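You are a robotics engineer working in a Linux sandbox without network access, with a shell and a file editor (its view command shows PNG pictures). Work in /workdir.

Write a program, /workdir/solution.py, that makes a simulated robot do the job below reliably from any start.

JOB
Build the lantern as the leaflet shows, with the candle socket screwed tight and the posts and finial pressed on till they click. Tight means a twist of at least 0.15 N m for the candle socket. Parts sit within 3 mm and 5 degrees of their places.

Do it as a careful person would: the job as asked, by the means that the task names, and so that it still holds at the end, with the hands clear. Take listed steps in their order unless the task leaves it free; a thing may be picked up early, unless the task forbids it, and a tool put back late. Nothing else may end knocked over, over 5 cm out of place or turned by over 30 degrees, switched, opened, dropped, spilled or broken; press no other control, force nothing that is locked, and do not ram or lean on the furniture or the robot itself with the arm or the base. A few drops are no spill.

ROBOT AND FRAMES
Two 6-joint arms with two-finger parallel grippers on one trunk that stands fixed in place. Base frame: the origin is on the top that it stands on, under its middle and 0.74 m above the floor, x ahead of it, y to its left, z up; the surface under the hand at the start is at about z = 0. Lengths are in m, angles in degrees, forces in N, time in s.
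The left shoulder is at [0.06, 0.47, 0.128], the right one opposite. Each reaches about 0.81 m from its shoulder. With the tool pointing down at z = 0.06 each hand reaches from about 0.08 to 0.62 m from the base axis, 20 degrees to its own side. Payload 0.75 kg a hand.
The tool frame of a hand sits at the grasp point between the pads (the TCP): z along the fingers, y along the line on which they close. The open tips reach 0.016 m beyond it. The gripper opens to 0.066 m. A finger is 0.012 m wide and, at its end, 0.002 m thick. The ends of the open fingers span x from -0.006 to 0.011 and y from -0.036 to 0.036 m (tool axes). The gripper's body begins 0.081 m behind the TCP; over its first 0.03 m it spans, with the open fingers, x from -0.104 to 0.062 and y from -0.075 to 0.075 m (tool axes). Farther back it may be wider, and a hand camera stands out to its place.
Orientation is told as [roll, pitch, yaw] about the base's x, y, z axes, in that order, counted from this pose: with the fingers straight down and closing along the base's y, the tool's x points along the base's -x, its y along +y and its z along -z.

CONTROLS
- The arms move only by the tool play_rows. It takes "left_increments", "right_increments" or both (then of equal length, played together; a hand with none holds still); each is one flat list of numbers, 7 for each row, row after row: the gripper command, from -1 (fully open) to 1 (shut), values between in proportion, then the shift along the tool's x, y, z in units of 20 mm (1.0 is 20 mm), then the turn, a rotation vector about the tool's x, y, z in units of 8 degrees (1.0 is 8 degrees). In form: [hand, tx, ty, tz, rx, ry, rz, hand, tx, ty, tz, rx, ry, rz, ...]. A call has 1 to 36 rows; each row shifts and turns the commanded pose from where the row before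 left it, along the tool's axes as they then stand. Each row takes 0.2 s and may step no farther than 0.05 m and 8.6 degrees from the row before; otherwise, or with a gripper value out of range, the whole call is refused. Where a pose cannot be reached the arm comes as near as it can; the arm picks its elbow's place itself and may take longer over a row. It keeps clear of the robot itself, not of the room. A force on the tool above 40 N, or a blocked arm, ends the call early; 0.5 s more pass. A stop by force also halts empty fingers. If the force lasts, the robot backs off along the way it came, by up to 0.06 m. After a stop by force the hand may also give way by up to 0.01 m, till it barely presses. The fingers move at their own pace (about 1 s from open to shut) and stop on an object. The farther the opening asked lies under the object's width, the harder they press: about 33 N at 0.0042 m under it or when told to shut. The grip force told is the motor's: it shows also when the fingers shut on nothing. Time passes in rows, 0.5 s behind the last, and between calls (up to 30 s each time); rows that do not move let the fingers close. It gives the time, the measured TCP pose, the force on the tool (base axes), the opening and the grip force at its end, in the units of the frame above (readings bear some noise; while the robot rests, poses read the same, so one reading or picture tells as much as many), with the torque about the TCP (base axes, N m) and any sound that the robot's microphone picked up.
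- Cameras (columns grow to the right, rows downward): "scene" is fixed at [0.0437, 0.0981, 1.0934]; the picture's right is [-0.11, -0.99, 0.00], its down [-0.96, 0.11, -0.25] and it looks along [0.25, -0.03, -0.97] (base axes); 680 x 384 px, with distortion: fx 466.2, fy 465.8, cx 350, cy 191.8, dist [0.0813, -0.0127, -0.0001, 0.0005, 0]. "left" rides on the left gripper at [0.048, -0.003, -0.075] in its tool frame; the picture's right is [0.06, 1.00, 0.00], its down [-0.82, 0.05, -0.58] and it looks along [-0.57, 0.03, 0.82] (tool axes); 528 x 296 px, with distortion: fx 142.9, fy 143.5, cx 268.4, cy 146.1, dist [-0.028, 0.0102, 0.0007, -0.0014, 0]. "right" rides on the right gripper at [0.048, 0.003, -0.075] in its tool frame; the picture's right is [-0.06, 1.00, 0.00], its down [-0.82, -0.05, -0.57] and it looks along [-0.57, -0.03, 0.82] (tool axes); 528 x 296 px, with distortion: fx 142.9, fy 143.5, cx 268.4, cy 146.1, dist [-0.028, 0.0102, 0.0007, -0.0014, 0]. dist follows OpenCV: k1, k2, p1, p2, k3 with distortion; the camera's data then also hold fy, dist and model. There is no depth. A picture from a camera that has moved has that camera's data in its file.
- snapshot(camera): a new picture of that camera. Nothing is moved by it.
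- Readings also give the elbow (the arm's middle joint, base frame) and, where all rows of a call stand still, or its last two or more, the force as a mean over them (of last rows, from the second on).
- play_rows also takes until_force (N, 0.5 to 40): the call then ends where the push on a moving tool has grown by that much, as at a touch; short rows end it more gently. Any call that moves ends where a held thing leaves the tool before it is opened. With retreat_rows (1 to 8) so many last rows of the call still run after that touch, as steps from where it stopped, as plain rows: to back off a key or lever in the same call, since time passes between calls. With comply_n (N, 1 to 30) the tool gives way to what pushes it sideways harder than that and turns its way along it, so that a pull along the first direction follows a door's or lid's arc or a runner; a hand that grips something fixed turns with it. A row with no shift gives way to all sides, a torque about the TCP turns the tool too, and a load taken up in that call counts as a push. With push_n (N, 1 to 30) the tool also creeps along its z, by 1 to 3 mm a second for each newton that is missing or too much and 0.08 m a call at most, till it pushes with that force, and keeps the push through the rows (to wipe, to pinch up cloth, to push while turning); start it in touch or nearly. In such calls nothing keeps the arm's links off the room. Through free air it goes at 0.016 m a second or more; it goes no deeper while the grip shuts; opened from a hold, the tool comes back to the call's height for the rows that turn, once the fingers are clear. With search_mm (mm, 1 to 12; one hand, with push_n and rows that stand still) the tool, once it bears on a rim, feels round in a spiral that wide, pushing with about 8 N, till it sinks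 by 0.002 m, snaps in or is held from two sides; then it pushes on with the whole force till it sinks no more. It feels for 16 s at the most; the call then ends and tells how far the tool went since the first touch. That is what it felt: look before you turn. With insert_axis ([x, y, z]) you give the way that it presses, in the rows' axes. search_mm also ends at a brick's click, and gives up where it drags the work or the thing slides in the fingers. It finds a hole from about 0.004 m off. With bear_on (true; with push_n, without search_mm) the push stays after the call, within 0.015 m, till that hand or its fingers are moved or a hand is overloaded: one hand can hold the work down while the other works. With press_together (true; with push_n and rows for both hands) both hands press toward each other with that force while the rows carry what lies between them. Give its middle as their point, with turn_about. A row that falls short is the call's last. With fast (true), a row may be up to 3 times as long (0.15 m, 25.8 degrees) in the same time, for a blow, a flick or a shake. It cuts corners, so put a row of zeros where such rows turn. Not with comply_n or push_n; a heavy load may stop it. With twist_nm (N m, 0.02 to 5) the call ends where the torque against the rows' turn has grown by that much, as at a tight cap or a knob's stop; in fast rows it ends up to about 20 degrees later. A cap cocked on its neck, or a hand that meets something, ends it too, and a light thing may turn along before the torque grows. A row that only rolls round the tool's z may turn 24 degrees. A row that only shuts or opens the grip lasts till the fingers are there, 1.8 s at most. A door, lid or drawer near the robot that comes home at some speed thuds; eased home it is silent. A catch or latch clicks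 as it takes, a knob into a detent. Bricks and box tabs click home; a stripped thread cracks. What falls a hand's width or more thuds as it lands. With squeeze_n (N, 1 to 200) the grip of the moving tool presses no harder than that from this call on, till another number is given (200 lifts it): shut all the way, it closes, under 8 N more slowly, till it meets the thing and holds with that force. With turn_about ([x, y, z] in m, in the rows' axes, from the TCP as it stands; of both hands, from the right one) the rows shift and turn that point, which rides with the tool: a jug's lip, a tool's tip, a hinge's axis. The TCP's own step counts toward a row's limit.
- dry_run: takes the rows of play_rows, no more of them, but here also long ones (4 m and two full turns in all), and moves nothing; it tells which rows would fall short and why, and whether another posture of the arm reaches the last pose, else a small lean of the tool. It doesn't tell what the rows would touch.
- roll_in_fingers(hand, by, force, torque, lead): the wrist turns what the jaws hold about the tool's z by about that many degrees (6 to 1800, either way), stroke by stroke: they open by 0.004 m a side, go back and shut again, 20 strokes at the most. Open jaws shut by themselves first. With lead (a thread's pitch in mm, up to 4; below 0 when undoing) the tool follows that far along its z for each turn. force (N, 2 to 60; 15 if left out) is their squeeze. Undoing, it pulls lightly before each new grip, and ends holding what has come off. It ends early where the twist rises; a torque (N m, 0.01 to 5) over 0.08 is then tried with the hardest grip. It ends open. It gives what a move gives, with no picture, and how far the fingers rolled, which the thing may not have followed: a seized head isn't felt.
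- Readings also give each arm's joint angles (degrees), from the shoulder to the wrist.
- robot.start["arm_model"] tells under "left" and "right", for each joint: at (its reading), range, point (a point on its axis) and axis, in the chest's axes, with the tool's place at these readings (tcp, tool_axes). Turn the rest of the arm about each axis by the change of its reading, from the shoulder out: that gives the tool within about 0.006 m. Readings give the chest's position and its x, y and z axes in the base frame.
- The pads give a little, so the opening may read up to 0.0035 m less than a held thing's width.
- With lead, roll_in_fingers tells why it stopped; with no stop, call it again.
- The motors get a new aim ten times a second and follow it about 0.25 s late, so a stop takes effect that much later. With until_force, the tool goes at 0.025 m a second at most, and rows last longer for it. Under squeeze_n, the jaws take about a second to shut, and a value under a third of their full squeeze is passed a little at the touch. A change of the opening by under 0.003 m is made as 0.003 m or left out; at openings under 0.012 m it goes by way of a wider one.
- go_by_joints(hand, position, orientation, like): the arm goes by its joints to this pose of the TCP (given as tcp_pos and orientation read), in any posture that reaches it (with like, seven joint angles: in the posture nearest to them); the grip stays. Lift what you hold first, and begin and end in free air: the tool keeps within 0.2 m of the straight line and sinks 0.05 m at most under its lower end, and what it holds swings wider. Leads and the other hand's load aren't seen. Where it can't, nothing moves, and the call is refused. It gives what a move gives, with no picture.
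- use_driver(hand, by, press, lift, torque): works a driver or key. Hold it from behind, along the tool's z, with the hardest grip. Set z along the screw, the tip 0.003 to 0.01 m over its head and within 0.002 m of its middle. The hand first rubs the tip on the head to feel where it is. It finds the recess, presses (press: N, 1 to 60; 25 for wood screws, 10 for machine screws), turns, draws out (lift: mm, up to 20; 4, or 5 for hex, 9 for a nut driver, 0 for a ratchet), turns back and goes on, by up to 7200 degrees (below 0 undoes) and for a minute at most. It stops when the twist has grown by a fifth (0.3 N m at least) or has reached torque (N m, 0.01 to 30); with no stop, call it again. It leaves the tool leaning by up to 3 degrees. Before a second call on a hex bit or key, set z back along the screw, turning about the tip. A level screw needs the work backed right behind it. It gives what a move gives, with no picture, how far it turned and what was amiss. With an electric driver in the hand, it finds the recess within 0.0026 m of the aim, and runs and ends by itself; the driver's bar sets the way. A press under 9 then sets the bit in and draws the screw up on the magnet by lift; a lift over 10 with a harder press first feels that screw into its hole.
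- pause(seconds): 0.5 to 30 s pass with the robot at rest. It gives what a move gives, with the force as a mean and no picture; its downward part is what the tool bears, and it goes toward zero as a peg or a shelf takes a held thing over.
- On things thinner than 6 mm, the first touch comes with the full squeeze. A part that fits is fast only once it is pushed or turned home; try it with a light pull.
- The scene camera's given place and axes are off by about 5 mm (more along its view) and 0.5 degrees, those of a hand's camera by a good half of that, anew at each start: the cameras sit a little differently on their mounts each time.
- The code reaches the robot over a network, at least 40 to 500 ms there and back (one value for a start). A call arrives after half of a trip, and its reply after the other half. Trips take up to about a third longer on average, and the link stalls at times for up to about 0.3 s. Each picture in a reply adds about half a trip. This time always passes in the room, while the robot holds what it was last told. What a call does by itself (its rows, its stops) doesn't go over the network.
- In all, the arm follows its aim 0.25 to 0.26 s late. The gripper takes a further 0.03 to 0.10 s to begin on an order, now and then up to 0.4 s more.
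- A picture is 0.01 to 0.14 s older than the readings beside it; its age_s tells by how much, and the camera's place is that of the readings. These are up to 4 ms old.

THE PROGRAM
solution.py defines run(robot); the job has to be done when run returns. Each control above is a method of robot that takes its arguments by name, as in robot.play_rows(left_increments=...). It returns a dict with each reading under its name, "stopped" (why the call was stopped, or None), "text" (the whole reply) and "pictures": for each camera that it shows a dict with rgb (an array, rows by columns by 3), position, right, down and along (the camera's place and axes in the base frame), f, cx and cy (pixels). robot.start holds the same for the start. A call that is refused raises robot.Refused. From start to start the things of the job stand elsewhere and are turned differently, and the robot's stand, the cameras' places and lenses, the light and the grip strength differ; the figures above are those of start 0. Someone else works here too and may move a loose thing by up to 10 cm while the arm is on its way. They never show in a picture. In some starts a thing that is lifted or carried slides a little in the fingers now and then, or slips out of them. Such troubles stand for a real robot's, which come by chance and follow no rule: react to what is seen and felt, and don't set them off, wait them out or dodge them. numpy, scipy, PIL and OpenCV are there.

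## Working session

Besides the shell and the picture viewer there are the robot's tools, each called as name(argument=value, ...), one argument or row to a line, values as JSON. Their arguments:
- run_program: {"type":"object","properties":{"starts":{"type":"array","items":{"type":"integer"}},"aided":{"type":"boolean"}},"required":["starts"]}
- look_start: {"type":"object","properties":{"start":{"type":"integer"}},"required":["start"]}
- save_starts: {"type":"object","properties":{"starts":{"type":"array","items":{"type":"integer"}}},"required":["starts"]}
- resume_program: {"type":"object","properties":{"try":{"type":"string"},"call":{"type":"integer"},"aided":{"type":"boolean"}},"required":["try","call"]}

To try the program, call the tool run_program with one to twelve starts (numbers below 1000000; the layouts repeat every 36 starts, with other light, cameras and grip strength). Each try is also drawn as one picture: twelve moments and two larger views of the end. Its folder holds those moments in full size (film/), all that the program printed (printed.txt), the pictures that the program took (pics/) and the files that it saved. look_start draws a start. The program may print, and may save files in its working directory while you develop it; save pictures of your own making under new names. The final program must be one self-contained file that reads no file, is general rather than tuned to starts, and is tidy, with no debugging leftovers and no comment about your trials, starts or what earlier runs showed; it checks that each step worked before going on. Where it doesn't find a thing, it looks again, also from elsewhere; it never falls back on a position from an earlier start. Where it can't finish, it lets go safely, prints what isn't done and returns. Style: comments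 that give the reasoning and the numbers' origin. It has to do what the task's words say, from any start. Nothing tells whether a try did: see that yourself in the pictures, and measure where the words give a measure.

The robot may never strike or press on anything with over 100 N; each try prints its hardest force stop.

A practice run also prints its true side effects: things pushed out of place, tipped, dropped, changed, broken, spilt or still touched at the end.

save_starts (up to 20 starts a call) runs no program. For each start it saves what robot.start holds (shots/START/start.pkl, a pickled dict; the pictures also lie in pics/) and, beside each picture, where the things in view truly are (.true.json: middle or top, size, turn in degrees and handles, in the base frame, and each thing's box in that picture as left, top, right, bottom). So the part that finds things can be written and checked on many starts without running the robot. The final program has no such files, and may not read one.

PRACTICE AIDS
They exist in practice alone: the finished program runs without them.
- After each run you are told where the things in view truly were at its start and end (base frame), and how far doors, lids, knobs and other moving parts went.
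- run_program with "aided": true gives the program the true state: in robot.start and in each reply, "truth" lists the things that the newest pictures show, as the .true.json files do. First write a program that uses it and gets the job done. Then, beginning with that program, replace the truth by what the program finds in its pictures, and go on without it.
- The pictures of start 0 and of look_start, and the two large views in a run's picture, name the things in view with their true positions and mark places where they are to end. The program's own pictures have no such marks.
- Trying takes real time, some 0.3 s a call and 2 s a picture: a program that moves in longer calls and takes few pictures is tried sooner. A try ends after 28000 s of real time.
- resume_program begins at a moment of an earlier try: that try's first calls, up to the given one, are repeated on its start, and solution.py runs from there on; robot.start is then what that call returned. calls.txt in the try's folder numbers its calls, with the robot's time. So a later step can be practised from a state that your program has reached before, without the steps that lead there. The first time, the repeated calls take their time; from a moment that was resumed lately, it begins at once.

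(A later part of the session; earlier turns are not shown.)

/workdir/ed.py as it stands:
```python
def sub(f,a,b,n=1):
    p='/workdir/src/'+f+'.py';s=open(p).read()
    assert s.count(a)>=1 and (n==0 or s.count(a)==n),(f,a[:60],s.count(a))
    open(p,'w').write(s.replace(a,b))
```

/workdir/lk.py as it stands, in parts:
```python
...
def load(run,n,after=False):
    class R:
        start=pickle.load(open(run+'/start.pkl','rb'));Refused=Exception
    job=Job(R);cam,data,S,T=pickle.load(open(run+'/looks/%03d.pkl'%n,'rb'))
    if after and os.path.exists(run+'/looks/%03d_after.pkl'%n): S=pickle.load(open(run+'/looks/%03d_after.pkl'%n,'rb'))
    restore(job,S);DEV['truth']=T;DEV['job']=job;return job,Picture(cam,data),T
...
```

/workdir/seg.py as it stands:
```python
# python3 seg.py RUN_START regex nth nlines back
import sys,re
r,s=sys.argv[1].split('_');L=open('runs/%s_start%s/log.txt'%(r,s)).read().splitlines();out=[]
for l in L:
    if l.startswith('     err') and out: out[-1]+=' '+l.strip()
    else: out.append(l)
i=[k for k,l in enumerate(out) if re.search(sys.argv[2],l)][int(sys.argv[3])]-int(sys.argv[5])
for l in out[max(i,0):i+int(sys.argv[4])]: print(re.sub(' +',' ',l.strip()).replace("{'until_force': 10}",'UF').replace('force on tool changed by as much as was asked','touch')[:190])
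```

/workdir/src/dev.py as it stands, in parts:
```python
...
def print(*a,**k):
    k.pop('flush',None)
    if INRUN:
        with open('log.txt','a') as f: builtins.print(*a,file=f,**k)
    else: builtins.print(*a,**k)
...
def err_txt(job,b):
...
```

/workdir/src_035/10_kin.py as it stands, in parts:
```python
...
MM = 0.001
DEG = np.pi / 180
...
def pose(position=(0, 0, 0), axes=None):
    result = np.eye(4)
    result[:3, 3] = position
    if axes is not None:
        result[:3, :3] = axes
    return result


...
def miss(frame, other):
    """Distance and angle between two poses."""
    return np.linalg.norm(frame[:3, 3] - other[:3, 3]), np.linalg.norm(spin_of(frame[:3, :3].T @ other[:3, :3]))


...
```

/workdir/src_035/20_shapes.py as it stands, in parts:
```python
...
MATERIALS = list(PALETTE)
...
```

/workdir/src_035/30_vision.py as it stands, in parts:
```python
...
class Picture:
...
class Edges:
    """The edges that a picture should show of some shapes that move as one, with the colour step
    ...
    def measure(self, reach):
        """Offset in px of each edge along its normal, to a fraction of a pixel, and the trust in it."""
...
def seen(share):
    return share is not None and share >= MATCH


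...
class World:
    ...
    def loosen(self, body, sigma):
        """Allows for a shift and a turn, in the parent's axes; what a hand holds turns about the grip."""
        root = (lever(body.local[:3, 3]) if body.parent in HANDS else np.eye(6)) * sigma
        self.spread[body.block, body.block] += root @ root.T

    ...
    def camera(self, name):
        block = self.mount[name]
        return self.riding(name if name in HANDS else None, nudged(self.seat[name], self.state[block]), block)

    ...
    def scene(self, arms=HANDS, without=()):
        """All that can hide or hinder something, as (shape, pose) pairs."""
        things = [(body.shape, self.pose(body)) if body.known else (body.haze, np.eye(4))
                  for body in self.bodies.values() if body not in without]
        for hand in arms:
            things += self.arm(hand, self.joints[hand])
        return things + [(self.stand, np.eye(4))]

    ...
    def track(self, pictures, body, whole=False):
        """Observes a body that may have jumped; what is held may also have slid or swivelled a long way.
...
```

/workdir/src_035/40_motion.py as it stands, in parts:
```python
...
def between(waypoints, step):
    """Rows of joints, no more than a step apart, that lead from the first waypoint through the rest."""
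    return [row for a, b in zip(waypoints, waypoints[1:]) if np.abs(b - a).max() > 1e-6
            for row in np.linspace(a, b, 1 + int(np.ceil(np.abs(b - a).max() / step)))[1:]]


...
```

```bash
cd /workdir; export OMP_NUM_THREADS=1 OPENBLAS_NUM_THREADS=1; ls runs/036_start389/looks | sed -n '/^13[0-9]/p' | tr '\n' ' '; cat dev_env.py; grep -n "looks" -B12 -A12 src/dev.py | sed -n 1,90p; sed -n '/def frame_shape/,/^def /p' src/20_shapes.py
```

```text
130.pkl 131.pkl 131_after.pkl 132.pkl 132_after.pkl 133.pkl 133_after.pkl 134.pkl 135.pkl 135_after.pkl 136.pkl 136_after.pkl 137.pkl 137_after.pkl 138.pkl 138_after.pkl 139.pkl 139_after.pkl import glob as _g, pickle, sys, time
for _f in sorted(_g.glob('/workdir/src/[0-9]*.py')): exec(compile(open(_f).read(),_f,'exec'))
from mont import mont
from tr import truth,start
np.set_printoptions(linewidth=200,suppress=True,precision=4)
def draw(W,pic,bodies,s=3,crop=None,gamma=0.8,scene=None,flip=True,box=False):
    im=cv2.resize((255*(pic.rgb/255.)**gamma).astype(np.uint8),None,fx=s,fy=s,interpolation=cv2.INTER_CUBIC)
    allp=[]
    for b in bodies:
        if b.local is None: continue
        e=Edges(pic,W.camera(pic.camera)[0],[(b.shape,np.eye(4))],W.pose(b),scene or W.scene())
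        for u,sg,cr in zip(e.pixel,e.signed,e.crease):
            cv2.circle(im,tuple(np.round(((u+0.5)*s-0.5)*8).astype(int)),9,(0,255,0) if sg else (0,255,255) if cr else (255,0,255),-1,cv2.LINE_AA,3);allp.append(u)
    if box and allp:
        c=(np.min(allp,0)+np.max(allp,0))/2;x0,y0=np.clip(c-box/2,0,pic.size-box).astype(int);crop=(x0,y0,x0+box,y0+box)
    if crop: im=im[crop[1]*s:crop[3]*s,crop[0]*s:crop[2]*s]
    return im[::-1,::-1] if flip and pic.camera!='scene' else im

def qof(r,h): return np.radians(np.array(r[h+'_joint angles'])[[0,1,3,4,5,6]])
SHORT={'lantern base':'base','drip dish':'dish','lantern candle':'candle','candle socket':'socket','roof finial':'finial','tin roof':'roof','top frame':'frame','post holder':'holder','pane holder':'rack','grooved post':'post'}
def shape_of(n):
    if n.startswith('post'): return post_shape()
    if n in('red','green','blue','yellow'): return pane_shape(n)
    return globals()[n+'_shape']()
def true_poses(T):
    if isinstance(T,dict): T=list(T.values())
    out={};k=0
    for t in T:
        n=SHORT.get(t['name'],t['name'].split()[0]);c=np.array(t['centre']);R=turn(2,t['yaw']*DEG);z0=t['foot_top_z'][0]
        if n in('tack','leaflet') or n not in list(SHORT.values())+['red','green','blue','yellow']: continue
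        if n=='post': n='post%d'%k;k+=1;z0+=0.014
        if n in('socket','finial'):
            R=turn(2,t['yaw']*DEG+LYING[n])@turn(1,t['tilt']*DEG);out[n]=pose(c-R[:,2]*t['size'][2]/2,R)
        else: out[n]=pose([c[0],c[1],z0],R)
    C=[out[k] for k in('green','blue','red','yellow') if k in out]
    if 'rack' not in out and len(C)==4: out['rack']=pose(np.mean([c[:3,3] for c in C],0)*(1,1,0),C[0][:3,:3])
    P=[out['post%d'%i] for i in range(k)]
    if 'holder' not in out and k==4: out['holder']=pose(np.mean([c[:3,3] for c in P],0)*(1,1,0),turn(2,heading(P[3][:3,3]-P[0][:3,3])))
    if 'holder' in out and k<4:
        for i in range(4): out['post%d'%i]=out['holder']@pose([POST_SLOTS[i],0,0.024])
    return out
LYING={'socket':np.pi,'finial':np.pi}
def true_world(S,T,sig=(.5*MM,.5*MM,.3*MM,.1*DEG,.1*DEG,.4*DEG)):
    W=World(S)
    for n,P in true_poses(T).items(): W.put(W.add(n,shape_of(n)),P,sig)
    return W
def set_arm(W,r,pic=None):
    for h in HANDS:
        P=read_pose(r,h)
        if pic is not None and pic.camera==h: P=pic.given@inverse(W.seat[h])
        W.read_joints(h,solve(h,P));W.width[h]=r[h+'_width']
def add_furniture(W,pic=None):
    b=W.add('shelves',shelves_shape());l=W.add('leaflet',leaflet_shape())
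    if pic is None: return
    def scan(body,frames,sig):
        best=(-1,None)
        for F in frames:
            W.put(body,F,sig);e=Edges(pic,W.camera('scene')[0],[(body.shape,np.eye(4))],F,W.scene())
            if len(e)<30: continue
            e.keep(np.random.permutation(len(e))[:200])
            g=np.arange(-.026,.027,.002);tr=np.array([(x,y,0,0,0,0) for x in g for y in g])
            s=e.score(pic.tint,e.pixel+np.einsum('nij,tj->tni',e.motion,tr),1.25)
            if s.max()>best[0]: best=(s.max(),nudged(F,tr[s.argmax()]))
        W.put(body,best[1],sig);return best[0]
    a=scan(l,[pose([x,y,0],turn(2,a*DEG)@turn(1,30*DEG)) for x in np.arange(.35,.61,.05) for y in np.arange(-.05,.26,.05) for a in(-3,0,3)],[.003,.003,0,0,0,.02])
    c=scan(b,[pose([x,y,0]) for x in(.49,.54,.59) for y in np.arange(-.05,.21,.05)],[.003,.003,0,0,0,0])
    return a,c
70-    return 'E[%.1f %.1f %.1f]'%tuple(e/MM)
71-INJ={2001:{'candle':'tilt','finial':'mid'},2002:{'post1':'mid','frame':'rise'},2003:{'candle':'tilt','post3':'mid'},2004:{'post2':'mid','roof':'mid'},
72- 2005:{'candle':'mid','post4':'mid'},2006:{'socket':'mid','frame':'mid'},2007:{'dish':'mid','post1':'rise','finial':'rise'},2008:{'candle':'tilt','yellow':'rise','finial':'table'}}
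73-for _s in range(3000,3100):
74-    _r=np.random.default_rng(_s);INJ[_s]={'post%d'%(k+1):str(_r.choice(['fly2','fly3','fly4','fly5','fly6'])) for k in range(4)};INJ[_s].update(green=str(_r.choice(['rise','fly1'])),blue=str(_r.choice(['rise','fly1','fly2'])))
75-if INRUN:
76-  @wrap(Eyes,'snapshot')
77-  def _(f,self,camera):
78-    data=self.arms.call('snapshot',camera=camera)
79-    if data.get('heard') or DEV['k']==0: note('snapshot keys',list(data),data.get('heard'),data['text'][-200:] if DEV['k'] else '')
80-    picture=Picture(camera,data['pictures'][camera])
81-    if camera in HANDS: self.world.read_joints(camera,solve(camera,picture.given@inverse(self.world.seat[camera])))
82:    DEV['k']+=1;os.makedirs('looks',exist_ok=True)
83:    pickle.dump((camera,data['pictures'][camera],state_of(DEV['job']),data.get('truth')),open('looks/%03d.pkl'%DEV['k'],'wb'))
84-    for t in truths():
85-        n=short_of(t);DEV.setdefault('all',{})[n]=t
86-        if n in('base','holder','rack'):
87-            old=DEV['known'].get(n+'_');DEV['known'][n+'_']=(np.array(t['centre']),t['yaw'])
88-            if old and (np.linalg.norm(old[0]-t['centre'])>.0035 or abs(old[1]-t['yaw'])>2.5): note('   TRUE MOVE',n,(t['centre']-old[0])/MM,t['yaw']-old[1])
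89-    return picture
90-  @wrap(Eyes,'look')
91-  def _(f,self,hands,*bodies,**k):
92-    w=self.world;k0=DEV['k'];before={b:(b.local.copy()) for b in bodies if b is not None and b.local is not None}
93-    r=f(self,hands,*bodies,**k)
94-    print('  look%d %s'%(k0+1,''.join(h[0] for h in hands)),' '.join('%s:%.2f(%.1f %.1fd)%s'%(b.name.replace(' pane','').replace(' ',''),v,miss(before[b],b.local)[0]/MM,miss(before[b],b.local)[1]/DEG,err_txt(DEV['job'],b)) for b,v in r.items() if b in before and v is not None and b.local is not None))
95:    for n in range(k0+1,DEV['k']+1): pickle.dump(state_of(DEV['job']),open('looks/%03d_after.pkl'%n,'wb'))
96-    return r
97-  @wrap(Search,'place')
98-  def _(f,self,area,*a,**k):
99-    t=time.process_time();r=f(self,area,*a,**k);b=self.body;T=truth_of(self.world,b) if r else None
100-    e=np.linalg.norm((centre(self.world,b)-T['centre'])[:2])/MM if T else -1
101-    (note if (e>32 and r) or (r and DEV.get('step') and self.picture.camera=='scene') else print)('  search',b.name,self.picture.camera,'k%d'%DEV['k'],r,'m%.2f'%(self.merit(1) if r else 0),'err %.0f'%e,'%.0fs'%(time.process_time()-t))
102-    return r
103-  @wrap(Eyes,'find')
104-  def _(f,self,body,**k): print(' FIND',body.name,k);return f(self,body,**k)
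105-  for _n in('travel','slide'):
106-    @wrap(Arms,_n)
107-    def _(f,self,hand,tool,*a,**k):
def frame_shape(outer=71.8, inner=40.2, high=12.8, hole=5.4):
    shape = Shape()
    middle, bar = (outer + inner) / 2, (outer - inner) / 2
    for side in (1, -1):
        for half, at in (((outer, bar), (0, side * middle)), ((bar, inner), (side * middle, 0))):
            shape.box("mahogany", half, 0, high, at).fills(half, 0, high, at)
    for x, y in CORNERS:
        shape.lathe("hole", [(hole, high), (hole, high + 0.05)], at=(55 * x, 55 * y))
    return shape


def roof_shape(eaves=66, low=12, ridge=16, high=48, chimney=15.9, cap=67.5, pin=3.7, lip=38):
```

```bash
cd /workdir; export OMP_NUM_THREADS=1 OPENBLAS_NUM_THREADS=1; cat > t40.py <<'E'
from lk import *
run='runs/036_start389'
def pair(n):
    job,p2,T=load(run,n+1);cam,data,S,_=pickle.load(open(run+'/looks/%03d.pkl'%n,'rb'));return job,[Picture(cam,data),p2]
job,pics=pair(135);w=job.world;fr=job.frame
w.loosen(job.base,.3*job.base.give);print('base',w.track(pics,job.base))
w.loosen(fr,.3*fr.give)
l0=fr.local.copy()
obs=w.observe
def o(p,b,*a,**k):
    r=obs(p,b,*a,**k);print('  ',p.camera,r and round(r,2),np.round(np.array(miss(l0,b.local))/(MM,DEG),1),err_txt(job,b));return r
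w.observe=o
print(w.track(pics,fr))
job,pic,T=load(run,133);w=job.world;fr=job.frame
e=Edges(pic,w.camera('right')[0],[(fr.shape,np.eye(4))],w.pose(fr),w.scene(without=[fr]))
off,tr=e.measure(2.5)
for L in np.unique(e.line):
    k=e.line==L;print(L,k.sum(),e.pixel[k].mean(0).round(),[MATERIALS[i] for i in e.between[k][len(e.between[k])//2]],'crease' if e.crease[k].mean()>.5 else '',np.median(off[k]).round(1),tr[k].mean().round(2))
E
python3 t40.py
```

```text
base 0.8258823529411764
   left 0.46 [0. 0.] E[1.1 0.6 0.3]
   right 0.51 [0. 0.] E[1.1 0.6 0.3]
   left 0.78 [21.5 17.2] E[0.4 -13.8 -15.6]
   right 0.01 [21.5 17.2] E[0.4 -13.8 -15.6]
   right 0.48 [0. 0.] E[1.1 0.6 0.3]
   left 0.79 [21.5 17.2] E[0.4 -13.8 -15.6]
   left 0.78 [21.7 17.2] E[0.4 -13.9 -15.6]
   right 0.01 [21.7 17.2] E[0.4 -13.9 -15.6]
   right 0.47 [0. 0.] E[1.1 0.6 0.3]
   left 0.8 [21.7 17.2] E[0.4 -13.9 -15.7]
   left 0.81 [17.5 14.4] E[-0.9 -6.2 -15.5]
   right 0.1 [17.5 14.4] E[-0.9 -6.2 -15.5]
   right 0.17 [ 3.5 10. ] E[1.5 -1.7 0.4]
   left 0.83 [17.8 14.6] E[-0.7 -7.2 -15.4]
   left 0.48 [ 3.5 10. ] E[0.8 3.0 0.7]
   right 0.44 [ 3.5 10. ] E[0.8 3.0 0.7]
   right 0.48 [ 3.5 10. ] E[0.8 3.0 0.7]
   left 0.47 [ 3.5 10. ] E[0.8 3.0 0.7]
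   left 0.93 [18.8 15.4] E[-0.7 -9.6 -15.2]
   right 0.11 [18.8 15.4] E[-0.7 -9.6 -15.2]
   right 0.11 [ 6.7 19. ] E[1.9 -3.8 0.7]
   left 0.63 [16.2 13.8] E[-1.2 -3.9 -14.9]
   left 0.35 [ 6.7 19. ] E[0.4 5.0 1.4]
   right 0.19 [ 6.7 19. ] E[0.4 5.0 1.4]
   right 0.28 [ 6.7 19. ] E[0.4 5.0 1.4]
   left 0.35 [ 6.7 19. ] E[0.4 5.0 1.4]
   left 0.3 [ 9.8 28. ] E[2.2 -5.8 1.5]
   right 0.18 [ 9.8 28. ] E[2.2 -5.8 1.5]
   right 0.17 [ 9.8 28. ] E[2.2 -5.8 1.5]
   left 0.31 [ 9.8 28. ] E[2.2 -5.8 1.5]
   left 0.24 [ 9.8 28. ] E[0.1 6.9 2.4]
   right 0.19 [ 9.8 28. ] E[0.1 6.9 2.4]
   right 0.19 [ 9.8 28. ] E[0.1 6.9 2.4]
   left 0.31 [ 9.8 28. ] E[0.1 6.9 2.4]
   left 0.24 [12.8 37. ] E[2.5 -7.7 2.5]
   right 0.01 [12.8 37. ] E[2.5 -7.7 2.5]
   right 0.05 [12.8 37. ] E[2.5 -7.7 2.5]
   left 0.25 [12.8 37. ] E[2.5 -7.7 2.5]
   left 0.13 [12.8 37. ] E[-0.1 8.6 3.7]
   right 0.23 [12.8 37. ] E[-0.1 8.6 3.7]
   right 0.09 [12.8 37. ] E[-0.1 8.6 3.7]
   left 0.08 [12.8 37. ] E[-0.1 8.6 3.7]
0.8013713136019485
0 20 [313.  51.] ['mahogany', 'table']  -0.3 0.94
12 15 [157.  95.] ['mahogany', 'table']  -1.1 0.71
44 1 [304.  83.] ['mahogany', 'table']  -1.4 0.87
48 19 [296. 119.] ['mahogany', 'table']  -0.2 0.37
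56 12 [233. 107.] ['mahogany', 'table']  0.0 0.34
80 1 [304.  83.] ['mahogany', 'table']  -1.4 0.87
92 1 [288. 149.] ['mahogany', 'shelf']  -0.6 0.28
96 25 [287. 154.] ['mahogany', 'shelf']  -0.3 0.27
108 12 [266. 159.] ['mahogany', 'shelf']  -0.6 0.32
116 5 [178. 143.] ['mahogany', 'shelf']  0.7 0.86
128 1 [288. 149.] ['mahogany', 'shelf']  -0.6 0.28
140 1 [286. 158.] ['mahogany', 'shelf']  -0.7 0.18
152 26 [ 75. 140.] ['mahogany', 'table']  0.0 0.46
160 33 [139. 126.] ['mahogany', 'shelf']  0.4 0.71
192 7 [269.  40.] ['mahogany', 'hole']  -2.3 0.19
193 7 [244.  40.] ['mahogany', 'hole']  -2.7 0.0
194 7 [248.  63.] ['mahogany', 'hole']  0.4 0.19
195 6 [269.  62.] ['mahogany', 'hole']  1.6 0.59
204 7 [274. 154.] ['mahogany', 'hole']  -0.5 0.33
205 7 [267. 154.] ['mahogany', 'hole']  -0.5 0.28
206 7 [267. 156.] ['mahogany', 'hole']  0.9 0.46
207 6 [274. 156.] ['mahogany', 'hole']  0.9 0.5
```

```bash
cd /workdir; export OMP_NUM_THREADS=1 OPENBLAS_NUM_THREADS=1; python3 - <<'E'
from ed import sub
sub('30_vision','''                if sum(wider) > bar and max(wider) > 0.65:''','''                # Only a match in the first picture pins the pose, so that both shares are of the same one.
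                if seen(wider[0]) and sum(wider) > bar and max(wider) > 0.65:''')
E
python3 t40.py | grep -v "^   " | head -3; python3 seg.py 036_384 'TROUBLE' 0 85 14 | cut -c1-200; grep -n "DISH\b" -B3 -A8 src/50_plan.py | head -80
```

```text
base 0.8258823529411764
0.5085595357023929
0 20 [313.  51.] ['mahogany', 'table']  -0.3 0.94
== 0 finding the parts cpu 47
SURVEY
TAKE dish left lean 12 cost 0.7
#32 t123 l r3 F[0 0 3] w66.0
#33 t129 l r25 F[-1 2 2] w66.0
#34 t131 l r5 F[-2 2 1] w66.0
#35 t132 l r3 UF F[1 0 3] w66.0 err [0.6 0.7 1.1]mm [-0.3 0.1 0.2]d
short 1.1 err [0.6 0.7 1.1]mm [-0.3 0.1 0.2]d
look14 l dish:0.59(0.3 0.4d)E[1.4 3.0 -0.3]
#37 t136 l r8 UF F[ 0 -2 3] w66.0 err [-0.1 0.6 0.7]mm [-0.1 0.1 0.2]d
short 0.7
look15 l dish:0.86(0.6 1.7d)E[0.9 2.5 -0.3]
#39 t138 l r3 {'squeeze_n': 6} F[-1 2 2] w55.5
the dish is not between the fingers, which shut to 56 mm
TROUBLE the dish is not between the fingers, which shut to 56 mm
#40 t140 l r3 F[ 1 -2 2] w66.0
#41 t142 l r6 F[ 0 0 -6] w66.0 err [-0.2 -0.4 -0.1]mm [-0.2 0.0 -0.0]d
FIND dish {}
#43 t144 l r6 F[ 4 -5 1] w66.0
search dish left k17 0 m0.00 err -1 0s
look17 l rack:0.66(0.5 0.1d)E[1.4 0.7 -0.3] frame:0.75(0.2 0.1d)E[2.4 2.2 -0.3] dish:0.82(2.4 7.2d)E[2.1 1.7 -0.4]
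TAKE dish left lean 12 cost 1.1
#46 t147 l r3 F[ 2 -5 1] w66.0
#47 t150 l r10 F[ 1 -2 3] w66.0
#48 t152 l r4 UF F[ 0 -2 4] w66.0 err [-0.4 0.1 0.2]mm [-0.1 -0.1 0.0]d
short 0.2 err [-0.4 0.1 0.2]mm [-0.1 -0.1 0.0]d
look19 l dish:0.70(0.2 0.1d)E[1.7 1.8 -0.4]
#50 t155 l r8 UF F[ 1 -1 3] w66.0 err [1.0 0.2 0.9]mm [-0.0 -0.2 -0.1]d
short 0.9
look20 l dish:0.84(0.1 0.0d)E[1.8 1.9 -0.4]
#52 t158 l r3 {'squeeze_n': 6} F[-3 5 1] w53.0
#53 t160 l r7 F[ 0 -2 -5] w53.0 err [0.5 -0.7 -0.8]mm [0.1 0.2 0.3]d
SET dish on base lean 11
#55 t166 l r22 F[0 0 3] w53.0 err [3.4 0.6 0.2]mm [-0.1 -0.9 -0.1]d
look22 l base:0.88(0.2 0.1d)E[1.4 -0.5 0.2] dish:0.81(2.7 3.3d)E[0.3 1.0 0.3]
astray 24.4 [4.7 2.9 22.3]mm [-0.9 -4.3 -0.0]d
#57 t168 l r5 F[-1 -2 4] w53.0
look23 l base:0.95(0.1 0.1d)E[1.4 -0.5 0.2] dish:0.78(0.0 0.3d)E[0.3 0.3 0.4]
astray 1.1 [-0.7 -0.7 0.4]mm [-0.2 0.0 0.5]d
#59 t170 l r5 F[ 0 -1 4] w53.0
#60 t173 l r9 UF F[-2 1 2] w52.7 row 9 (left hand): touch err [0.1 -0.8 4.6]mm [-0.3 0.0 0.2]d
#61 t174 l r3 F[-2 8 25] w52.4 err [0.1 -2.3 4.6]mm [-1.1 -0.1 0.4]d
#62 t176 l r6 F[0 2 8] w52.4
short 4.6
look24 l base:0.73(0.3 0.0d)E[1.5 -0.7 0.2] dish:0.84(4.2 11.4d)E[0.1 0.4 0.5]
astray 9.2 [0.1 -0.6 4.6]mm [9.7 -0.8 0.1]d
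#64 t178 l r5 F[ 1 0 -6] w52.4 err [1.4 -1.5 -0.8]mm [-0.9 -0.2 0.7]d
NOT IN dish
#65 t180 l r6 F[0 0 3] w52.4 err [-0.2 -1.2 -2.5]mm [-0.7 0.1 0.1]d
look25 l base:0.67(0.6 0.1d)E[1.3 0.9 0.2] dish:0.84(0.2 0.9d)E[0.0 -1.6 0.7]
the dish has slid in the fingers
TROUBLE the dish has slid in the fingers regrip
SET dish on None lean 22
#68 t187 l r23 F[ 0 -1 4] w52.4
#69 t189 l r5 UF F[ 1 -2 4] w52.4 err [1.5 0.5 -0.2]mm [-0.0 0.2 0.4]d
short -0.2 err [1.5 0.5 -0.2]mm [-0.0 0.2 0.4]d
look27 l dish:0.87(0.2 0.6d)E[1.2 1.0 -1.1]
astray 20.9 [1.7 0.0 20.8]mm [0.2 0.0 1.1]d
#71 t191 l r5 F[-1 2 3] w52.4
#72 t193 l r9 UF F[ 2 -3 0] w52.4 row 9 (left hand): touch err [2.4 -2.3 7.4]mm [-0.7 -0.3 0.1]d
#73 t195 l r4 F[ 1 -1 12] w52.4 err [6.4 -7.6 7.2]mm [-2.2 -1.5 0.5]d
#74 t197 l r6 F[-2 4 1] w52.4
short 7.2
#75 t198 l r3 F[-2 4 1] w66.0
#76 t200 l r6 F[ 1 -1 -5] w66.0 err [1.7 -1.6 -2.6]mm [-1.3 -0.8 0.2]d
TAKE dish left lean 12 cost 0.8
#78 t202 l r3 F[ 0 -1 -5] w66.0
#79 t205 l r11 F[-2 4 3] w66.0
#80 t207 l r5 F[-1 1 2] w66.0
#81 t208 l r3 UF F[ 0 -2 4] w66.0 err [0.2 -1.0 1.8]mm [-0.2 0.0 -0.0]d
short 1.8 err [0.2 -1.0 1.8]mm [-0.2 0.0 -0.0]d
look29 l dish:0.83(9.4 0.0d)E[1.4 3.6 -0.5]
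#83 t210 l r6 F[-3 4 2] w66.0
#84 t213 l r8 UF F[0 2 3] w66.0 err [1.2 -0.2 0.5]mm [0.0 0.1 0.2]d
short 0.5
look30 l dish:0.84(0.0 0.1d)E[1.4 3.6 -0.5]
#86 t216 l r3 {'squeeze_n': 6} F[-2 3 2] w55.5
the dish is not between the fingers, which shut to 56 mm
TROUBLE the dish is not between the fingers, which shut to 56 mm
#87 t217 l r3 F[-1 1 1] w66.0
#88 t219 l r6 F[ 1 -1 -6] w66.0 err [1.2 -0.4 1.2]mm [0.1 -0.2 -0.2]d
FIND dish {}
#90 t222 l r9 F[ 1 -3 3] w66.0
search dish left k32 0 m0.00 err -1 0s
look32 l rack:0.73(0.3 0.1d)E[1.8 1.0 -0.4] frame:0.84(0.1 0.0d)E[-0.6 7.6 -0.3] dish:0.82(1.2 1.2d)E[1.5 3.2 -0.5]
76-
77-# Grips that lean by 45 degrees or so on a lying part lean as much the other way once it stands.
78-# Thin tin and wax get a light squeeze. The dish is held at the very tips: farther in, it creeps up.
79:DISH = handling(pinches((0, 0, 11), 6, ALL_ROUND, (0, 12, -12, 24)), width=53.5, lift=25, stroke=17, squeeze=6)
80-SOCKET = handling(pinches((0, 0, 29), 8, ALL_ROUND, range(-135, 136, 9)),
81-                  width=28.5, lift=30, stroke=12, others=[by_the_ends(38.5, 9), by_the_foot(17.8)])
82-# Screwing turns the hand round its own axis, which has to be the socket's.
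83-SCREWING = handling(pinches((0, 0, 30), 9, ALL_ROUND, [0], middle=0), width=28.5, lift=0, stroke=0)
84-CANDLE = handling(pinches((0, 0, 44), 11, ALL_ROUND, range(-90, 91, 10)) + when_fallen([44], ALL_ROUND),
85-                  width=20, lift=25, stroke=20, spare=8, squeeze=15)
86-POST = handling(pinches((0, 0, 114), 14, SQUARE, range(-90, 91, 10)) + when_fallen([116, 95, 70, 45], SQUARE),
87-                width=23, lift=30, stroke=15, spare=6)
```

```bash
cd /workdir; cat src/40_motion.py; sed -n 1,125p src/50_plan.py
```

```text
# ---------------------------------------------------------------------------------- keeping clear

OPEN = 66 * MM


@functools.lru_cache(None)
def finger_balls(width):
    """Balls (x, y, z, radius) that fill the two tapering fingers, in the tool frame."""
    balls = []
    for z in (15, 10, 3, -6, -18, -32, -48, -62):
        radius = np.interp(z, (-55, -35, -15, 5, 16), (25, 23, 15.5, 7, 2)) / 2
        near, far = np.interp(z, (-62, -40, 16), (26, 20, 8.3)), np.interp(z, (-55, 16), (-28, -1.5))
        for x, side in itertools.product(np.linspace(far + 0.7 * radius, near - 0.7 * radius, 3), (1, -1)):
            balls.append((x, side * (width / MM / 2 + radius), z, radius))
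    return np.array(balls) * MM


# Rail, motor housing, camera and wrist, as the other hand's camera shows them, and 3 mm more.
HAND_BALLS = np.array([(x, y, -84, 16) for x in (-18, 10) for y in range(-63, 64, 18)]
                      + [(x, y, z, 19) for x in (-45, -72, -101) for y in (-11, 11) for z in (-105, -122)]
                      + [(52, 0, -81, 15), (38, 0, -104, 15)] + [(0, 0, z, 46) for z in (-130, -165, -200)]) * MM
FOREARM_BALLS = np.array([(0, 0, z, 36 if 90 < z < 200 else 52) for z in range(0, 281, 40)]) * MM
UPPER_ARM_BALLS = np.array([(0, 0, z, 52) for z in range(130, 311, 45)]) * MM


def load_balls(shape, frame):
    """Points all over a held shape, as balls without a radius."""
    points = []
    for middle, half in shape.bulk:
        size = half if len(half) == 3 else half[[0, 0, 1]]
        grid = np.array(list(itertools.product(*(np.linspace(-1, 1, 2 + int(h / 0.012)) for h in size))))
        if len(half) == 2:
            grid[:, :2] = unit(grid[:, :2])
        points.append(middle + size * grid[np.abs(grid).max(axis=1) > 0.7])
    return np.pad(carry(frame, np.vstack(points)), ((0, 0), (0, 1)))


def arm_balls(width, load=None, settled=False):
    """Balls that fill the upper arm, the forearm and the hand with its load, and what their gaps count. Once
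    a hand is settled by eye, the fingers' place is known much better than the rest, and theirs count threefold."""
    hand = [(HAND_BALLS, 1), (finger_balls(round(width, 3)), 3 if settled else 1)]
    if load is not None:
        hand.append((load_balls(load.shape, load.local), 1))
    return [np.vstack([np.c_[balls, np.full(len(balls), gain)] for balls, gain in link])
            for link in ([(UPPER_ARM_BALLS, 1)], [(FOREARM_BALLS, 1)], hand)]


def gaps_to(things, points, far):
    """How far each point is from the bulk of some (shape, pose) pairs, as long as that is not far."""
    gaps, squares = np.full(len(points), far), np.square(points).sum(axis=1)
    for shape, frame in things:
        for middle, half in shape.bulk:
            middle = carry(frame, middle)
            near = np.flatnonzero(squares - 2 * points @ middle + middle @ middle < (np.linalg.norm(half) + far) ** 2)
            local = np.abs((points[near] - middle) @ frame[:3, :3])
            beyond = (local if len(half) == 3 else np.c_[np.hypot(local[:, 0], local[:, 1]), local[:, 2]]) - half
            distance = np.linalg.norm(np.maximum(beyond, 0), axis=1) + np.minimum(beyond.max(axis=1), 0)
            gaps[near] = np.minimum(gaps[near], distance)
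    return gaps


class Room:
    """Tells how far one arm stays from the table and from a list of (shape, pose) pairs."""

    def __init__(self, world, hand, things, balls, table=True):
        self.world, self.hand, self.things, self.balls, self.table = world, hand, things, balls, table
        self.radius, self.gain = np.vstack(balls)[:, 3:].T

    def clearance(self, joints):
        """The least gap for each row of joints; gaps over 5 cm are not told apart."""
        joints = np.atleast_2d(joints)
        if len(joints) >= 400:
            return np.concatenate([self.clearance(some) for some in np.array_split(joints, len(joints) // 200)])
        points = np.concatenate([balls[:, :3] @ frame[:, :3, :3].transpose(0, 2, 1) + frame[:, None, :3, 3]
                                 for balls, frame in zip(self.balls, self.world.links(self.hand, joints))], axis=1)
        gaps = gaps_to(self.things, points.reshape(-1, 3), 0.11).reshape(points.shape[:2])
        if self.table:
            gaps = np.minimum(gaps, points[..., 2])
        return np.minimum(((gaps - self.radius) * self.gain).min(axis=1), 0.05)

    def route(self, start, goal):
        """Joint waypoints from start to goal: straight if that is free, else up and over."""
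        def lifted(joints, height):
            return np.clip(solve(self.hand, raised(forward(self.hand, joints), height)), JOINT_LOW, JOINT_HIGH)

        def routes():
            yield [start, goal]
            for up, down in sorted(itertools.product((0, 0.03, 0.07, 0.12, 0.18), repeat=2), key=sum)[1:]:
                yield [start, lifted(start, up), lifted(goal, down), goal]
            random = self.world.random
            for count in range(400):
                ends = lifted(start, random.uniform(0, 0.12)), lifted(goal, random.uniform(0, 0.12))
                ways = np.linspace(*ends, 3 + count % 2)[1:-1]
                ways = ways + random.normal(size=ways.shape) * (18, 14, 14, 25, 20, 25) * DEG * (0.5 + count / 300)
                yield [start, ends[0], *np.clip(ways - (0, 10 * DEG, 0, 0, 0, 0), JOINT_LOW, JOINT_HIGH), ends[1], goal]

        # In mid-air the arm cuts corners and trails by a centimetre or two; near the ends it may
        # be as close to things as the ends themselves are.
        ends = self.clearance(np.array([start, goal]))
        if ends[1] < -4 * MM:
            raise NoWay(f"there is no room for the {self.hand} arm")
        best, shortfall = None, np.inf
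        for count, route in enumerate(routes()):
            path = np.vstack([start, *between(route, 2.5 * DEG)])
            gone = np.cumsum(np.append(0, np.linalg.norm(np.diff(path, axis=0), axis=1))) * 0.3
            wanted = np.minimum(0.03, np.minimum(ends[0] + 0.25 * gone, ends[1] + 0.25 * (gone[-1] - gone)))
            gaps = self.clearance(path)
            short = (wanted - gaps).max() + (gaps < np.minimum(ends.min() - MM, 4 * MM)).any()
            short += joint_room(path).min() < min(*joint_room(path[[0, -1]]), 0) - 2 * DEG
            if short < shortfall:
                best, shortfall = route, short
            if shortfall < (2 + count / 25) * MM:
                return best
        raise NoWay(f"the {self.hand} arm has no free way")


def between(waypoints, step):
    """Rows of joints, no more than a step apart, that lead from the first waypoint through the rest."""
    return [row for a, b in zip(waypoints, waypoints[1:]) if np.abs(b - a).max() > 1e-6
            for row in np.linspace(a, b, 1 + int(np.ceil(np.abs(b - a).max() / step)))[1:]]


# ---------------------------------------------------------------------------------- moving

# In N m per radian, from the force that the readings tell for a command beyond a stop.
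STIFFNESS = np.array([66, 160, 212, 100, 100, 30])


def lag(joints):
    """How far friction keeps each joint behind its command: half the dead band of its reading in a
    move to and fro. The shoulder's grows with the load as the arm stretches out."""
    return np.array([0.33 * DEG, 0.52 * DEG + 0.0068 * joints[1], 0.42 * DEG, 0.05 * DEG, 0.05 * DEG, 0.25 * DEG])


def sides(change):
    """The side to which each joint's command leads for a move: none where it hardly has to turn."""
    return np.clip(change / (0.12 * DEG), -1, 1)


def resting_poses(world, hand):
    """Poses close to the shoulder; first come those that hide least of the work from the scene camera."""
    eye = world.camera("scene")[0][:3, 3]
    spots = np.array(list(itertools.product(np.arange(0.03, 0.54, 0.03), np.arange(-0.45, 0.63, 0.03), [0.0])))
    poses = []
    for outward, (radius, height, lean) in itertools.product((0, 20, 45, 70, 95), ((0.2, 0.3, 0), (0.3, 0.42, 40))):
        towards = -SENSE[hand] * outward * DEG
        poses.append(pose(SHOULDER[hand] * (1, 1, 0) + turn(2, towards) @ (radius, 0, height),
                          tool_axes(towards, lean * DEG)))
    return np.array(sorted(poses, key=lambda tool: hidden(world.arm(hand, solve(hand, tool)), eye, spots)))


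class Arms:
    """Drives the arms to true poses, through their readings' errors and their joints' friction."""

    def __init__(self, robot, world):
        self.robot, self.world = robot, world
        self.reply = robot.start
        self.opening = dict.fromkeys(HANDS, OPEN)
        self.clicked = False                # whether a click was heard since this was last cleared
        self.aim = dict(world.joints)       # the commanded joints, as far as they are known
        self.rests = {hand: resting_poses(world, hand) for hand in HANDS}

    def call(self, control, **arguments):
        try:
            reply = dict(getattr(self.robot, control)(**arguments))
        except self.robot.Refused as refusal:
            raise Trouble(f"{control} was refused: {refusal}") from None
        self.clicked |= "snap" in str(reply.get("heard"))
        return reply

    def move(self, hand, rows, **options):
        """Plays rows of a shift and a turn in the tool's axes, with the fingers at their opening."""
        rows = np.c_[np.full(len(rows), 1 - 2 * self.opening[hand] / OPEN), np.divide(rows, [0.02] * 3 + [8 * DEG] * 3)]
        self.reply = self.call("play_rows", **{hand + "_increments": rows.ravel().tolist()}, **options)
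        # A row that is out of reach also ends the call, but is told under a name of its own.
        self.reply["stopped"] = next((name for name in self.reply if "out of reach" in name), self.reply["stopped"])
        for side in HANDS:
            self.world.read_joints(side, solve(side, read_pose(self.reply, side)))
            self.world.width[side] = self.reply[side + "_width"]
        return self.reply["stopped"]

    def play(self, hand, aims, **options):
        """Plays one row for each row of joints, or more where the step is too long for one."""
        rows, last = [], forward(hand, self.aim[hand])
        for tool in forward(hand, np.array(aims)):
            step = inverse(last) @ tool
            shift, twist = step[:3, 3], spin_of(step[:3, :3])
            count = int(max(np.linalg.norm(shift) / 0.048, np.linalg.norm(twist) / (8.4 * DEG))) + 1
            rows += [np.append(shift @ spin(twist * k / count), twist) / count for k in range(count)]
            last = tool
        for first in range(0, len(rows), 36):
            if self.move(hand, rows[first:first + 36], **options):
                break
        stopped, joints = self.reply["stopped"] or "", self.world.joints[hand]
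        if "on the row's line" in stopped:
            way = np.array([self.aim[hand], *between([self.aim[hand], *aims], 0.05 * DEG)])
            joints = way[np.linalg.norm((forward(hand, way) - forward(hand, joints))[:, :3, 3], axis=1).argmin()]
        elif "out of reach" in stopped:
            self.world.barred[hand].append(aims[-1])
        self.aim[hand] = joints if stopped else aims[-1]
        return self.reply

    def room(self, hand):
        world, load = self.world, self.world.load(hand)
        return Room(world, hand, world.scene([OTHER[hand]], [load]),
                    arm_balls(max(world.width[hand], self.opening[hand]), load))

    def free(self, reply):
        if reply["stopped"]:
            raise Trouble(f"a move was cut short: {reply['stopped']}")

    def arrive(self, hand, route, tool, trust):
        """Plays a route and ends it from half a degree beyond the friction's reach, with every joint
        turning as it will when the tool sinks. The lag is then known, and with it the command;
        trust is how much this one reading counts in that, as each move has some noise of its own."""
        goal = route[-1]
        change = self.world.joints_for(hand, raised(tool, -0.01)) - goal
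        way, behind = np.where(change > -0.02 * DEG, 1, -1), lag(goal)
        rest = goal + sides(change) * behind
        rows = between(route[:-1] + [goal - way * (behind + 0.5 * DEG)], 6 * DEG)
        self.free(self.play(hand, rows + rows[-1:] + [goal + way * behind] * 2 + [rest]))
        self.aim[hand] = rest + trust * (self.world.joints[hand] - goal)

    def travel(self, hand, tool, *next_poses):
        """Goes to a pose round whatever is in the way, ready to sink from there; into a tight place it
        feels its way straight down. The other arm withdraws if it hinders that or the poses that come next."""
        world, other = self.world, OTHER[hand]
        goals = world.joints_for(hand, np.array([tool, *next_poses]))
        if joint_room(goals[0]) < -3 * DEG:
            raise NoWay(f"the {hand} arm does not reach")
        balls = self.room(hand).balls
        if Room(world, hand, world.arm(other, world.joints[other]), balls, table=False).clearance(goals).min() < 5 * MM:
            self.park(other)
        if self.room(hand).clearance(goals[0])[0] < -4 * MM:
            raise NoWay(f"there is no room for the {hand} arm")
        over = raised(tool, self.headroom(hand, tool))
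        try:
            route = self.room(hand).route(world.joints[hand], world.joints_for(hand, over))
        except NoWay:
            self.park(other)
            route = self.room(hand).route(world.joints[hand], world.joints_for(hand, over))
        self.arrive(hand, route, over, 1.0)
        if over[2, 3] > tool[2, 3]:
            self.settle(hand, over, 3 * MM)
            if self.sink(hand, tool, 8 * MM) > 8 * MM:
                if not world.load(hand):
                    world.barred[hand].append(goals[0])
                raise Trouble(f"the {hand} hand has touched something on its way down")

    def visit(self, hand, tool):
        """Goes roughly to a pose, which is enough for a look. If something stops it, it is not tried again."""
        goal = self.world.joints_for(hand, tool)
        if np.abs(goal - self.world.joints[hand]).max() > 3 * DEG:
            rows = between(self.room(hand).route(self.world.joints[hand], goal), 6 * DEG)
            if self.play(hand, rows + rows[-1:])["stopped"]:
                self.world.barred[hand].append(goal)
                self.free(self.reply)

    def park(self, hand):
        joints = self.world.joints_for(hand, self.rests[hand])
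        free = (self.room(hand).clearance(joints) > 0.03) & ~self.world.bars(hand, joints)
        self.visit(hand, self.rests[hand][free.argmax() if free.any() else self.room(hand).clearance(joints).argmax()])

    def settle(self, hand, tool, near, point=(0, 0, 0)):
        """Moves to a pose close by, again and again until a point of the tool is near enough to its aim."""
        for count in range(5):
            now = self.world.pose(hand)
            error = np.linalg.norm((carry(now, point) - carry(tool, point)) * (1, 1, 0.5))
            if error < near * (1 + count / 8) and miss(now, tool)[1] < DEG:
                return
            self.arrive(hand, [self.aim[hand], self.world.joints_for(hand, tool)], tool, 0.6)

    def line(self, hand, tool, step):
        """Rows straight to a pose, each joint's command leading by its lag."""
        start = self.world.pose(hand)
        twist = np.append(tool[:3, 3] - start[:3, 3], spin_of(tool[:3, :3] @ start[:3, :3].T))
        length = np.linalg.norm(twist[:3])
        count = int(length / step) + 1
        path = self.world.joints_for(hand, np.array([nudged(start, twist * k / count) for k in range(count + 1)]))
        return [joints + sides((joints - before) * count * min(0.01 / max(length, 1e-4), 1)) * lag(joints)
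                for before, joints in zip(path, path[1:])]

    def slide(self, hand, tool, step=8 * MM, **options):
        rows = self.line(hand, tool, step)
        return self.play(hand, rows + rows[-1:], **options)

    def sink(self, hand, tool, step):
        """Slides gently down to a pose and tells how far short of it the tool stays. Friction alone can
        trip the stop on force or hold the tool back, so it only counts as blocked if a further push of
        some 7 N takes it no farther."""
        def short():
            return self.world.pose(hand)[2, 3] - tool[2, 3]

        push = np.clip(7 * np.sum(jacobian(hand, self.world.joints[hand])[2] ** 2 / STIFFNESS), 6 * MM, 12 * MM)
        while short() > 3 * MM:
            stopped, before = self.slide(hand, tool, step, until_force=10)["stopped"], short()
            if "out of reach" in (stopped or ""):
                self.free(self.reply)
            if before > 3 * MM:
                self.slide(hand, raised(tool, max(before - push, 0) if stopped else -min(before, 6 * MM)), step)
            if not stopped or before - short() < 3 * MM:
                break
        left = short()
        if left > 3 * MM:
            self.press(hand, np.zeros(3), 0)        # a push would go on growing as the joints creep
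        return left

    def headroom(self, hand, tool, least=0.0):
        """How far straight over a pose, and at least so far if the arm reaches, the hand and its load
        are 2 cm clear of everything, or as clear as they get."""
        heights = np.union1d(np.arange(0, least + 0.15, 0.01), [least])
        joints = self.world.joints_for(hand, raised([tool] * len(heights), heights))
        reached = np.logical_and.accumulate((joint_room(joints) > -4 * DEG) | (heights == 0))
        merit = 10 * np.minimum(heights, least) + np.minimum(self.room(hand).clearance(joints), 0.02)
        return heights[merit[reached].argmax()]

    def rise(self, hand, least=0.0):
        """Rises straight, by some height and out of any tight place."""
        height = self.headroom(hand, self.world.pose(hand), least)
        if height > 0:
            self.free(self.slide(hand, raised(self.world.pose(hand), height), 12 * MM))

    def roll(self, hand, angle, step, **options):
        """Turns the tool about its own z, which takes the last joint alone."""
        count = int(abs(angle) / step) + 1
        stopped = self.move(hand, [(0, 0, 0, 0, 0, angle / count)] * count, **options)
        self.aim[hand] = self.world.joints[hand] if stopped else self.aim[hand] + (0, 0, 0, 0, 0, SENSE[hand] * angle)
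        return self.reply

    def press(self, hand, point, force):
        """Presses a point straight down. A soft joint pushes by as much as its command lies beyond
        it, so each is sent as far ahead as its share of the force asks; 0 takes the push off."""
        joints = self.world.joints[hand]
        ahead = -force * (lever(point - self.world.pose(hand)[:3, 3]) @ jacobian(hand, joints))[2] / STIFFNESS
        aim = joints + ahead + sides(ahead) * lag(joints)
        return self.play(hand, [*np.linspace(self.aim[hand], aim, 5)[1:], aim, aim])

    def grip(self, hand, opening, **options):
        self.opening[hand] = opening
        return self.play(hand, [self.aim[hand]] * 3, **options)
# ---------------------------------------------------------------------------------- choosing grips

Plan = collections.namedtuple("Plan", "cost hand grip goal")
# grips: (cost, tool pose on the part); width: of the part between the pads; opening: of the fingers
# round it; squeeze in N; lift: what frees it from where it stands; stroke: its way into its place;
# others: handlings that only serve to get it out of a tight spot.
Handling = collections.namedtuple("Handling", "grips width opening squeeze lift stroke others")
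ALL_ROUND = np.arange(24) * 15 * DEG
SQUARE = np.arange(4) * 90 * DEG
STANDOFF = 50 * MM      # how far over a grip the free travel ends: the fingers then clear every part
HOVER = 25 * MM         # and how far over the start of a stroke


def pinches(point, depth, headings, leans, cost=0.0, middle=2.5):
    """Grips with the fingertips so many mm past a point. The fingers' middle lies 2.5 mm along the tool's x."""
    tcp = pose(np.array([-middle, 0, depth - 16]) * MM)
    return [(cost, pose(np.array(point) * MM, tool_axes(towards, lean * DEG)) @ tcp)
            for towards in headings for lean in leans]


def pane_grips():
    """On the top border, best in its middle, where the pane hangs straight."""
    return sum((pinches((along, 0, 119), 11, SQUARE[::2], range(-40, 71, 10), abs(along) / 40)
                for along in (0, 14, -14, 26, -26)), [])


def frame_grips():
    """Across a bar, as deep as the table allows."""
    grips = []
    for side, along, lean in itertools.product(SQUARE, (0, 18, -18), range(-35, 56, 10)):
        low = 2.2 + 5 * np.cos(lean * DEG) + 5 * abs(np.sin(lean * DEG))
        grips += [(cost, pose(axes=turn(2, side)) @ grip)
                  for cost, grip in pinches((along, 56, low), 5, SQUARE[::2], [lean], abs(along) / 30)]
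    return grips


def handling(grips, width, lift, stroke, spare=7, squeeze=200, others=()):
    """From sizes in mm. The spare room on each side of the part covers the error of a settled hand
    twice over; a squeeze of 200 N leaves the grip unlimited."""
    return Handling(grips, width * MM, min((width + 2 * spare) * MM, OPEN), squeeze, lift * MM, stroke * MM, others)


def by_the_ends(length, depth):
    """For a lying part: this turns the hand by a right angle against a grip on its sides. The pads
    have to go deep enough to bear on both ends at one height, or they tip the part out."""
    grips = [(1.0, pose(np.array([0, 0, length / 2]) * MM, turn(0, 90 * DEG)) @ grip)
             for _, grip in pinches((0, 0, 0), depth, SQUARE[::2], range(-60, 61, 10))]
    return handling([(cost, pose(axes=turn(2, side)) @ grip) for cost, grip in grips for side in SQUARE[1::2]],
                    width=length, lift=25, stroke=0, squeeze=15)


def by_the_foot(width):
    """For a lying part whose thick end is out of reach. The fingers lean away from that end, and so miss it."""
    leans = [side * lean for lean in range(100, 151, 10) for side in (1, -1)]
    return handling(pinches((0, 0, 6), 4, ALL_ROUND, leans, 4.0), width, lift=30, stroke=0)


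def from_above(height, width, headings):
    """For pressing on a part's top: the fingertips stand a width apart, and if they lean, on their lower corners."""
    return handling([grip for lean in range(-30, 51, 10)
                     for grip in pinches((0, 0, height), 0, headings, [lean], middle=3.4 + 4 * np.sign(lean))],
                    width, lift=0, stroke=0, spare=0)


def snug(how):
    """A last resort in a tight spot: the fingers open with only half the room to spare."""
    return how._replace(opening=(how.opening + how.width) / 2, grips=[(cost + 4, grip) for cost, grip in how.grips])


def when_fallen(heights, headings):
    """For a thin part that lies on the table, where the fingertips can only pass its axis by 5 mm."""
    leans = [side * lean for lean in range(40, 111, 10) for side in (1, -1)]
    return [grip for count, height in enumerate(heights)
            for grip in pinches((0, 0, height), 5, headings, leans, 2.5 + count / 2)]


# Grips that lean by 45 degrees or so on a lying part lean as much the other way once it stands.
# Thin tin and wax get a light squeeze. The dish is held at the very tips: farther in, it creeps up.
DISH = handling(pinches((0, 0, 11), 6, ALL_ROUND, (0, 12, -12, 24)), width=53.5, lift=25, stroke=17, squeeze=6)
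SOCKET = handling(pinches((0, 0, 29), 8, ALL_ROUND, range(-135, 136, 9)),
                  width=28.5, lift=30, stroke=12, others=[by_the_ends(38.5, 9), by_the_foot(17.8)])
# Screwing turns the hand round its own axis, which has to be the socket's.
SCREWING = handling(pinches((0, 0, 30), 9, ALL_ROUND, [0], middle=0), width=28.5, lift=0, stroke=0)
CANDLE = handling(pinches((0, 0, 44), 11, ALL_ROUND, range(-90, 91, 10)) + when_fallen([44], ALL_ROUND),
                  width=20, lift=25, stroke=20, spare=8, squeeze=15)
POST = handling(pinches((0, 0, 114), 14, SQUARE, range(-90, 91, 10)) + when_fallen([116, 95, 70, 45], SQUARE),
                width=23, lift=30, stroke=15, spare=6)
PANE = handling(pane_grips(), width=4, lift=40, stroke=131)
FRAME = handling(frame_grips(), width=32, lift=25, stroke=12)
ROOF = handling(pinches((0, 0, 60), 8, ALL_ROUND, range(-30, 61, 10)), width=32, lift=25, stroke=13)
FINIAL = handling(pinches((0, 0, 19.4), 8, ALL_ROUND, range(-90, 91, 6)),
                  width=28, lift=30, stroke=12, others=[by_the_ends(34, 6), by_the_foot(21.4)])
# On two corners of a post, clear of its peg and grooves; on the finial's dome, to both sides of its crown.
POST_TOP, FINIAL_TOP = from_above(130, 18, SQUARE + 45 * DEG), from_above(31, 14, ALL_ROUND)


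def turned(frame, headings, cost=0.0):
    """Places that differ by a turn about the upright."""
    return [(cost, pose(frame[:3, 3], turn(2, towards) @ frame[:3, :3])) for towards in headings]


def strain(room, tools, heights, passing=()):
    """A cost for each tool pose, also raised by some heights: 0 where the joints and the gaps are
    roomy, growing as either gets tight, infinite where it cannot be done. Some more heights may be
    passed on the way in, and count only for their gaps."""
    _, first, back = np.unique(tools.reshape(-1, 16).round(4) + 0.0, axis=0, return_index=True, return_inverse=True)
    distinct = tools.reshape(-1, 4, 4)[first]
    joints = np.array([room.world.joints_for(room.hand, raised(distinct, height)) for height in heights])
    spare = joint_room(joints).min(axis=0)
    # The fingers must close about level, and the wrist must not have to swing over on the way up.
    spare[(np.abs(distinct[:, 2, 1]) > 0.4) | (np.abs(joints[-1] - joints[0]).max(axis=1) > 70 * DEG)] = -1
    spare[room.world.bars(room.hand, joints).any(axis=0)] = -1
    gap = np.where(spare > -2 * DEG, 0.05, -1.0)
    for rows in [*joints, *(room.world.joints_for(room.hand, raised(distinct, height)) for height in passing)]:
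        some = np.flatnonzero(gap > -2 * MM)
        if len(some):
            gap[some] = np.minimum(gap[some], room.clearance(rows[some]))
    cost = (np.maximum(1 - spare / (10 * DEG), 0) * 1.5 + np.maximum(-spare / DEG, 0) * 2
            + np.maximum(1 - gap / (15 * MM), 0) + np.maximum(1 - gap / (5 * MM), 0) * 4 + np.maximum(-gap / MM, 0) * 3
            + np.square(joints[0][:, [3, 5]] / (170 * DEG)).sum(axis=1) * 0.4)
    # A stretched arm is sluggish and turns each move's noise into a wide swing of elbow and wrist.
    cost += np.maximum((75 * DEG - joints[:, :, 2].min(axis=0)) / (25 * DEG), 0) ** 2
    return np.where(gap > -2 * MM, cost, np.inf)[back.ravel()].reshape(tools.shape[:-2])
```

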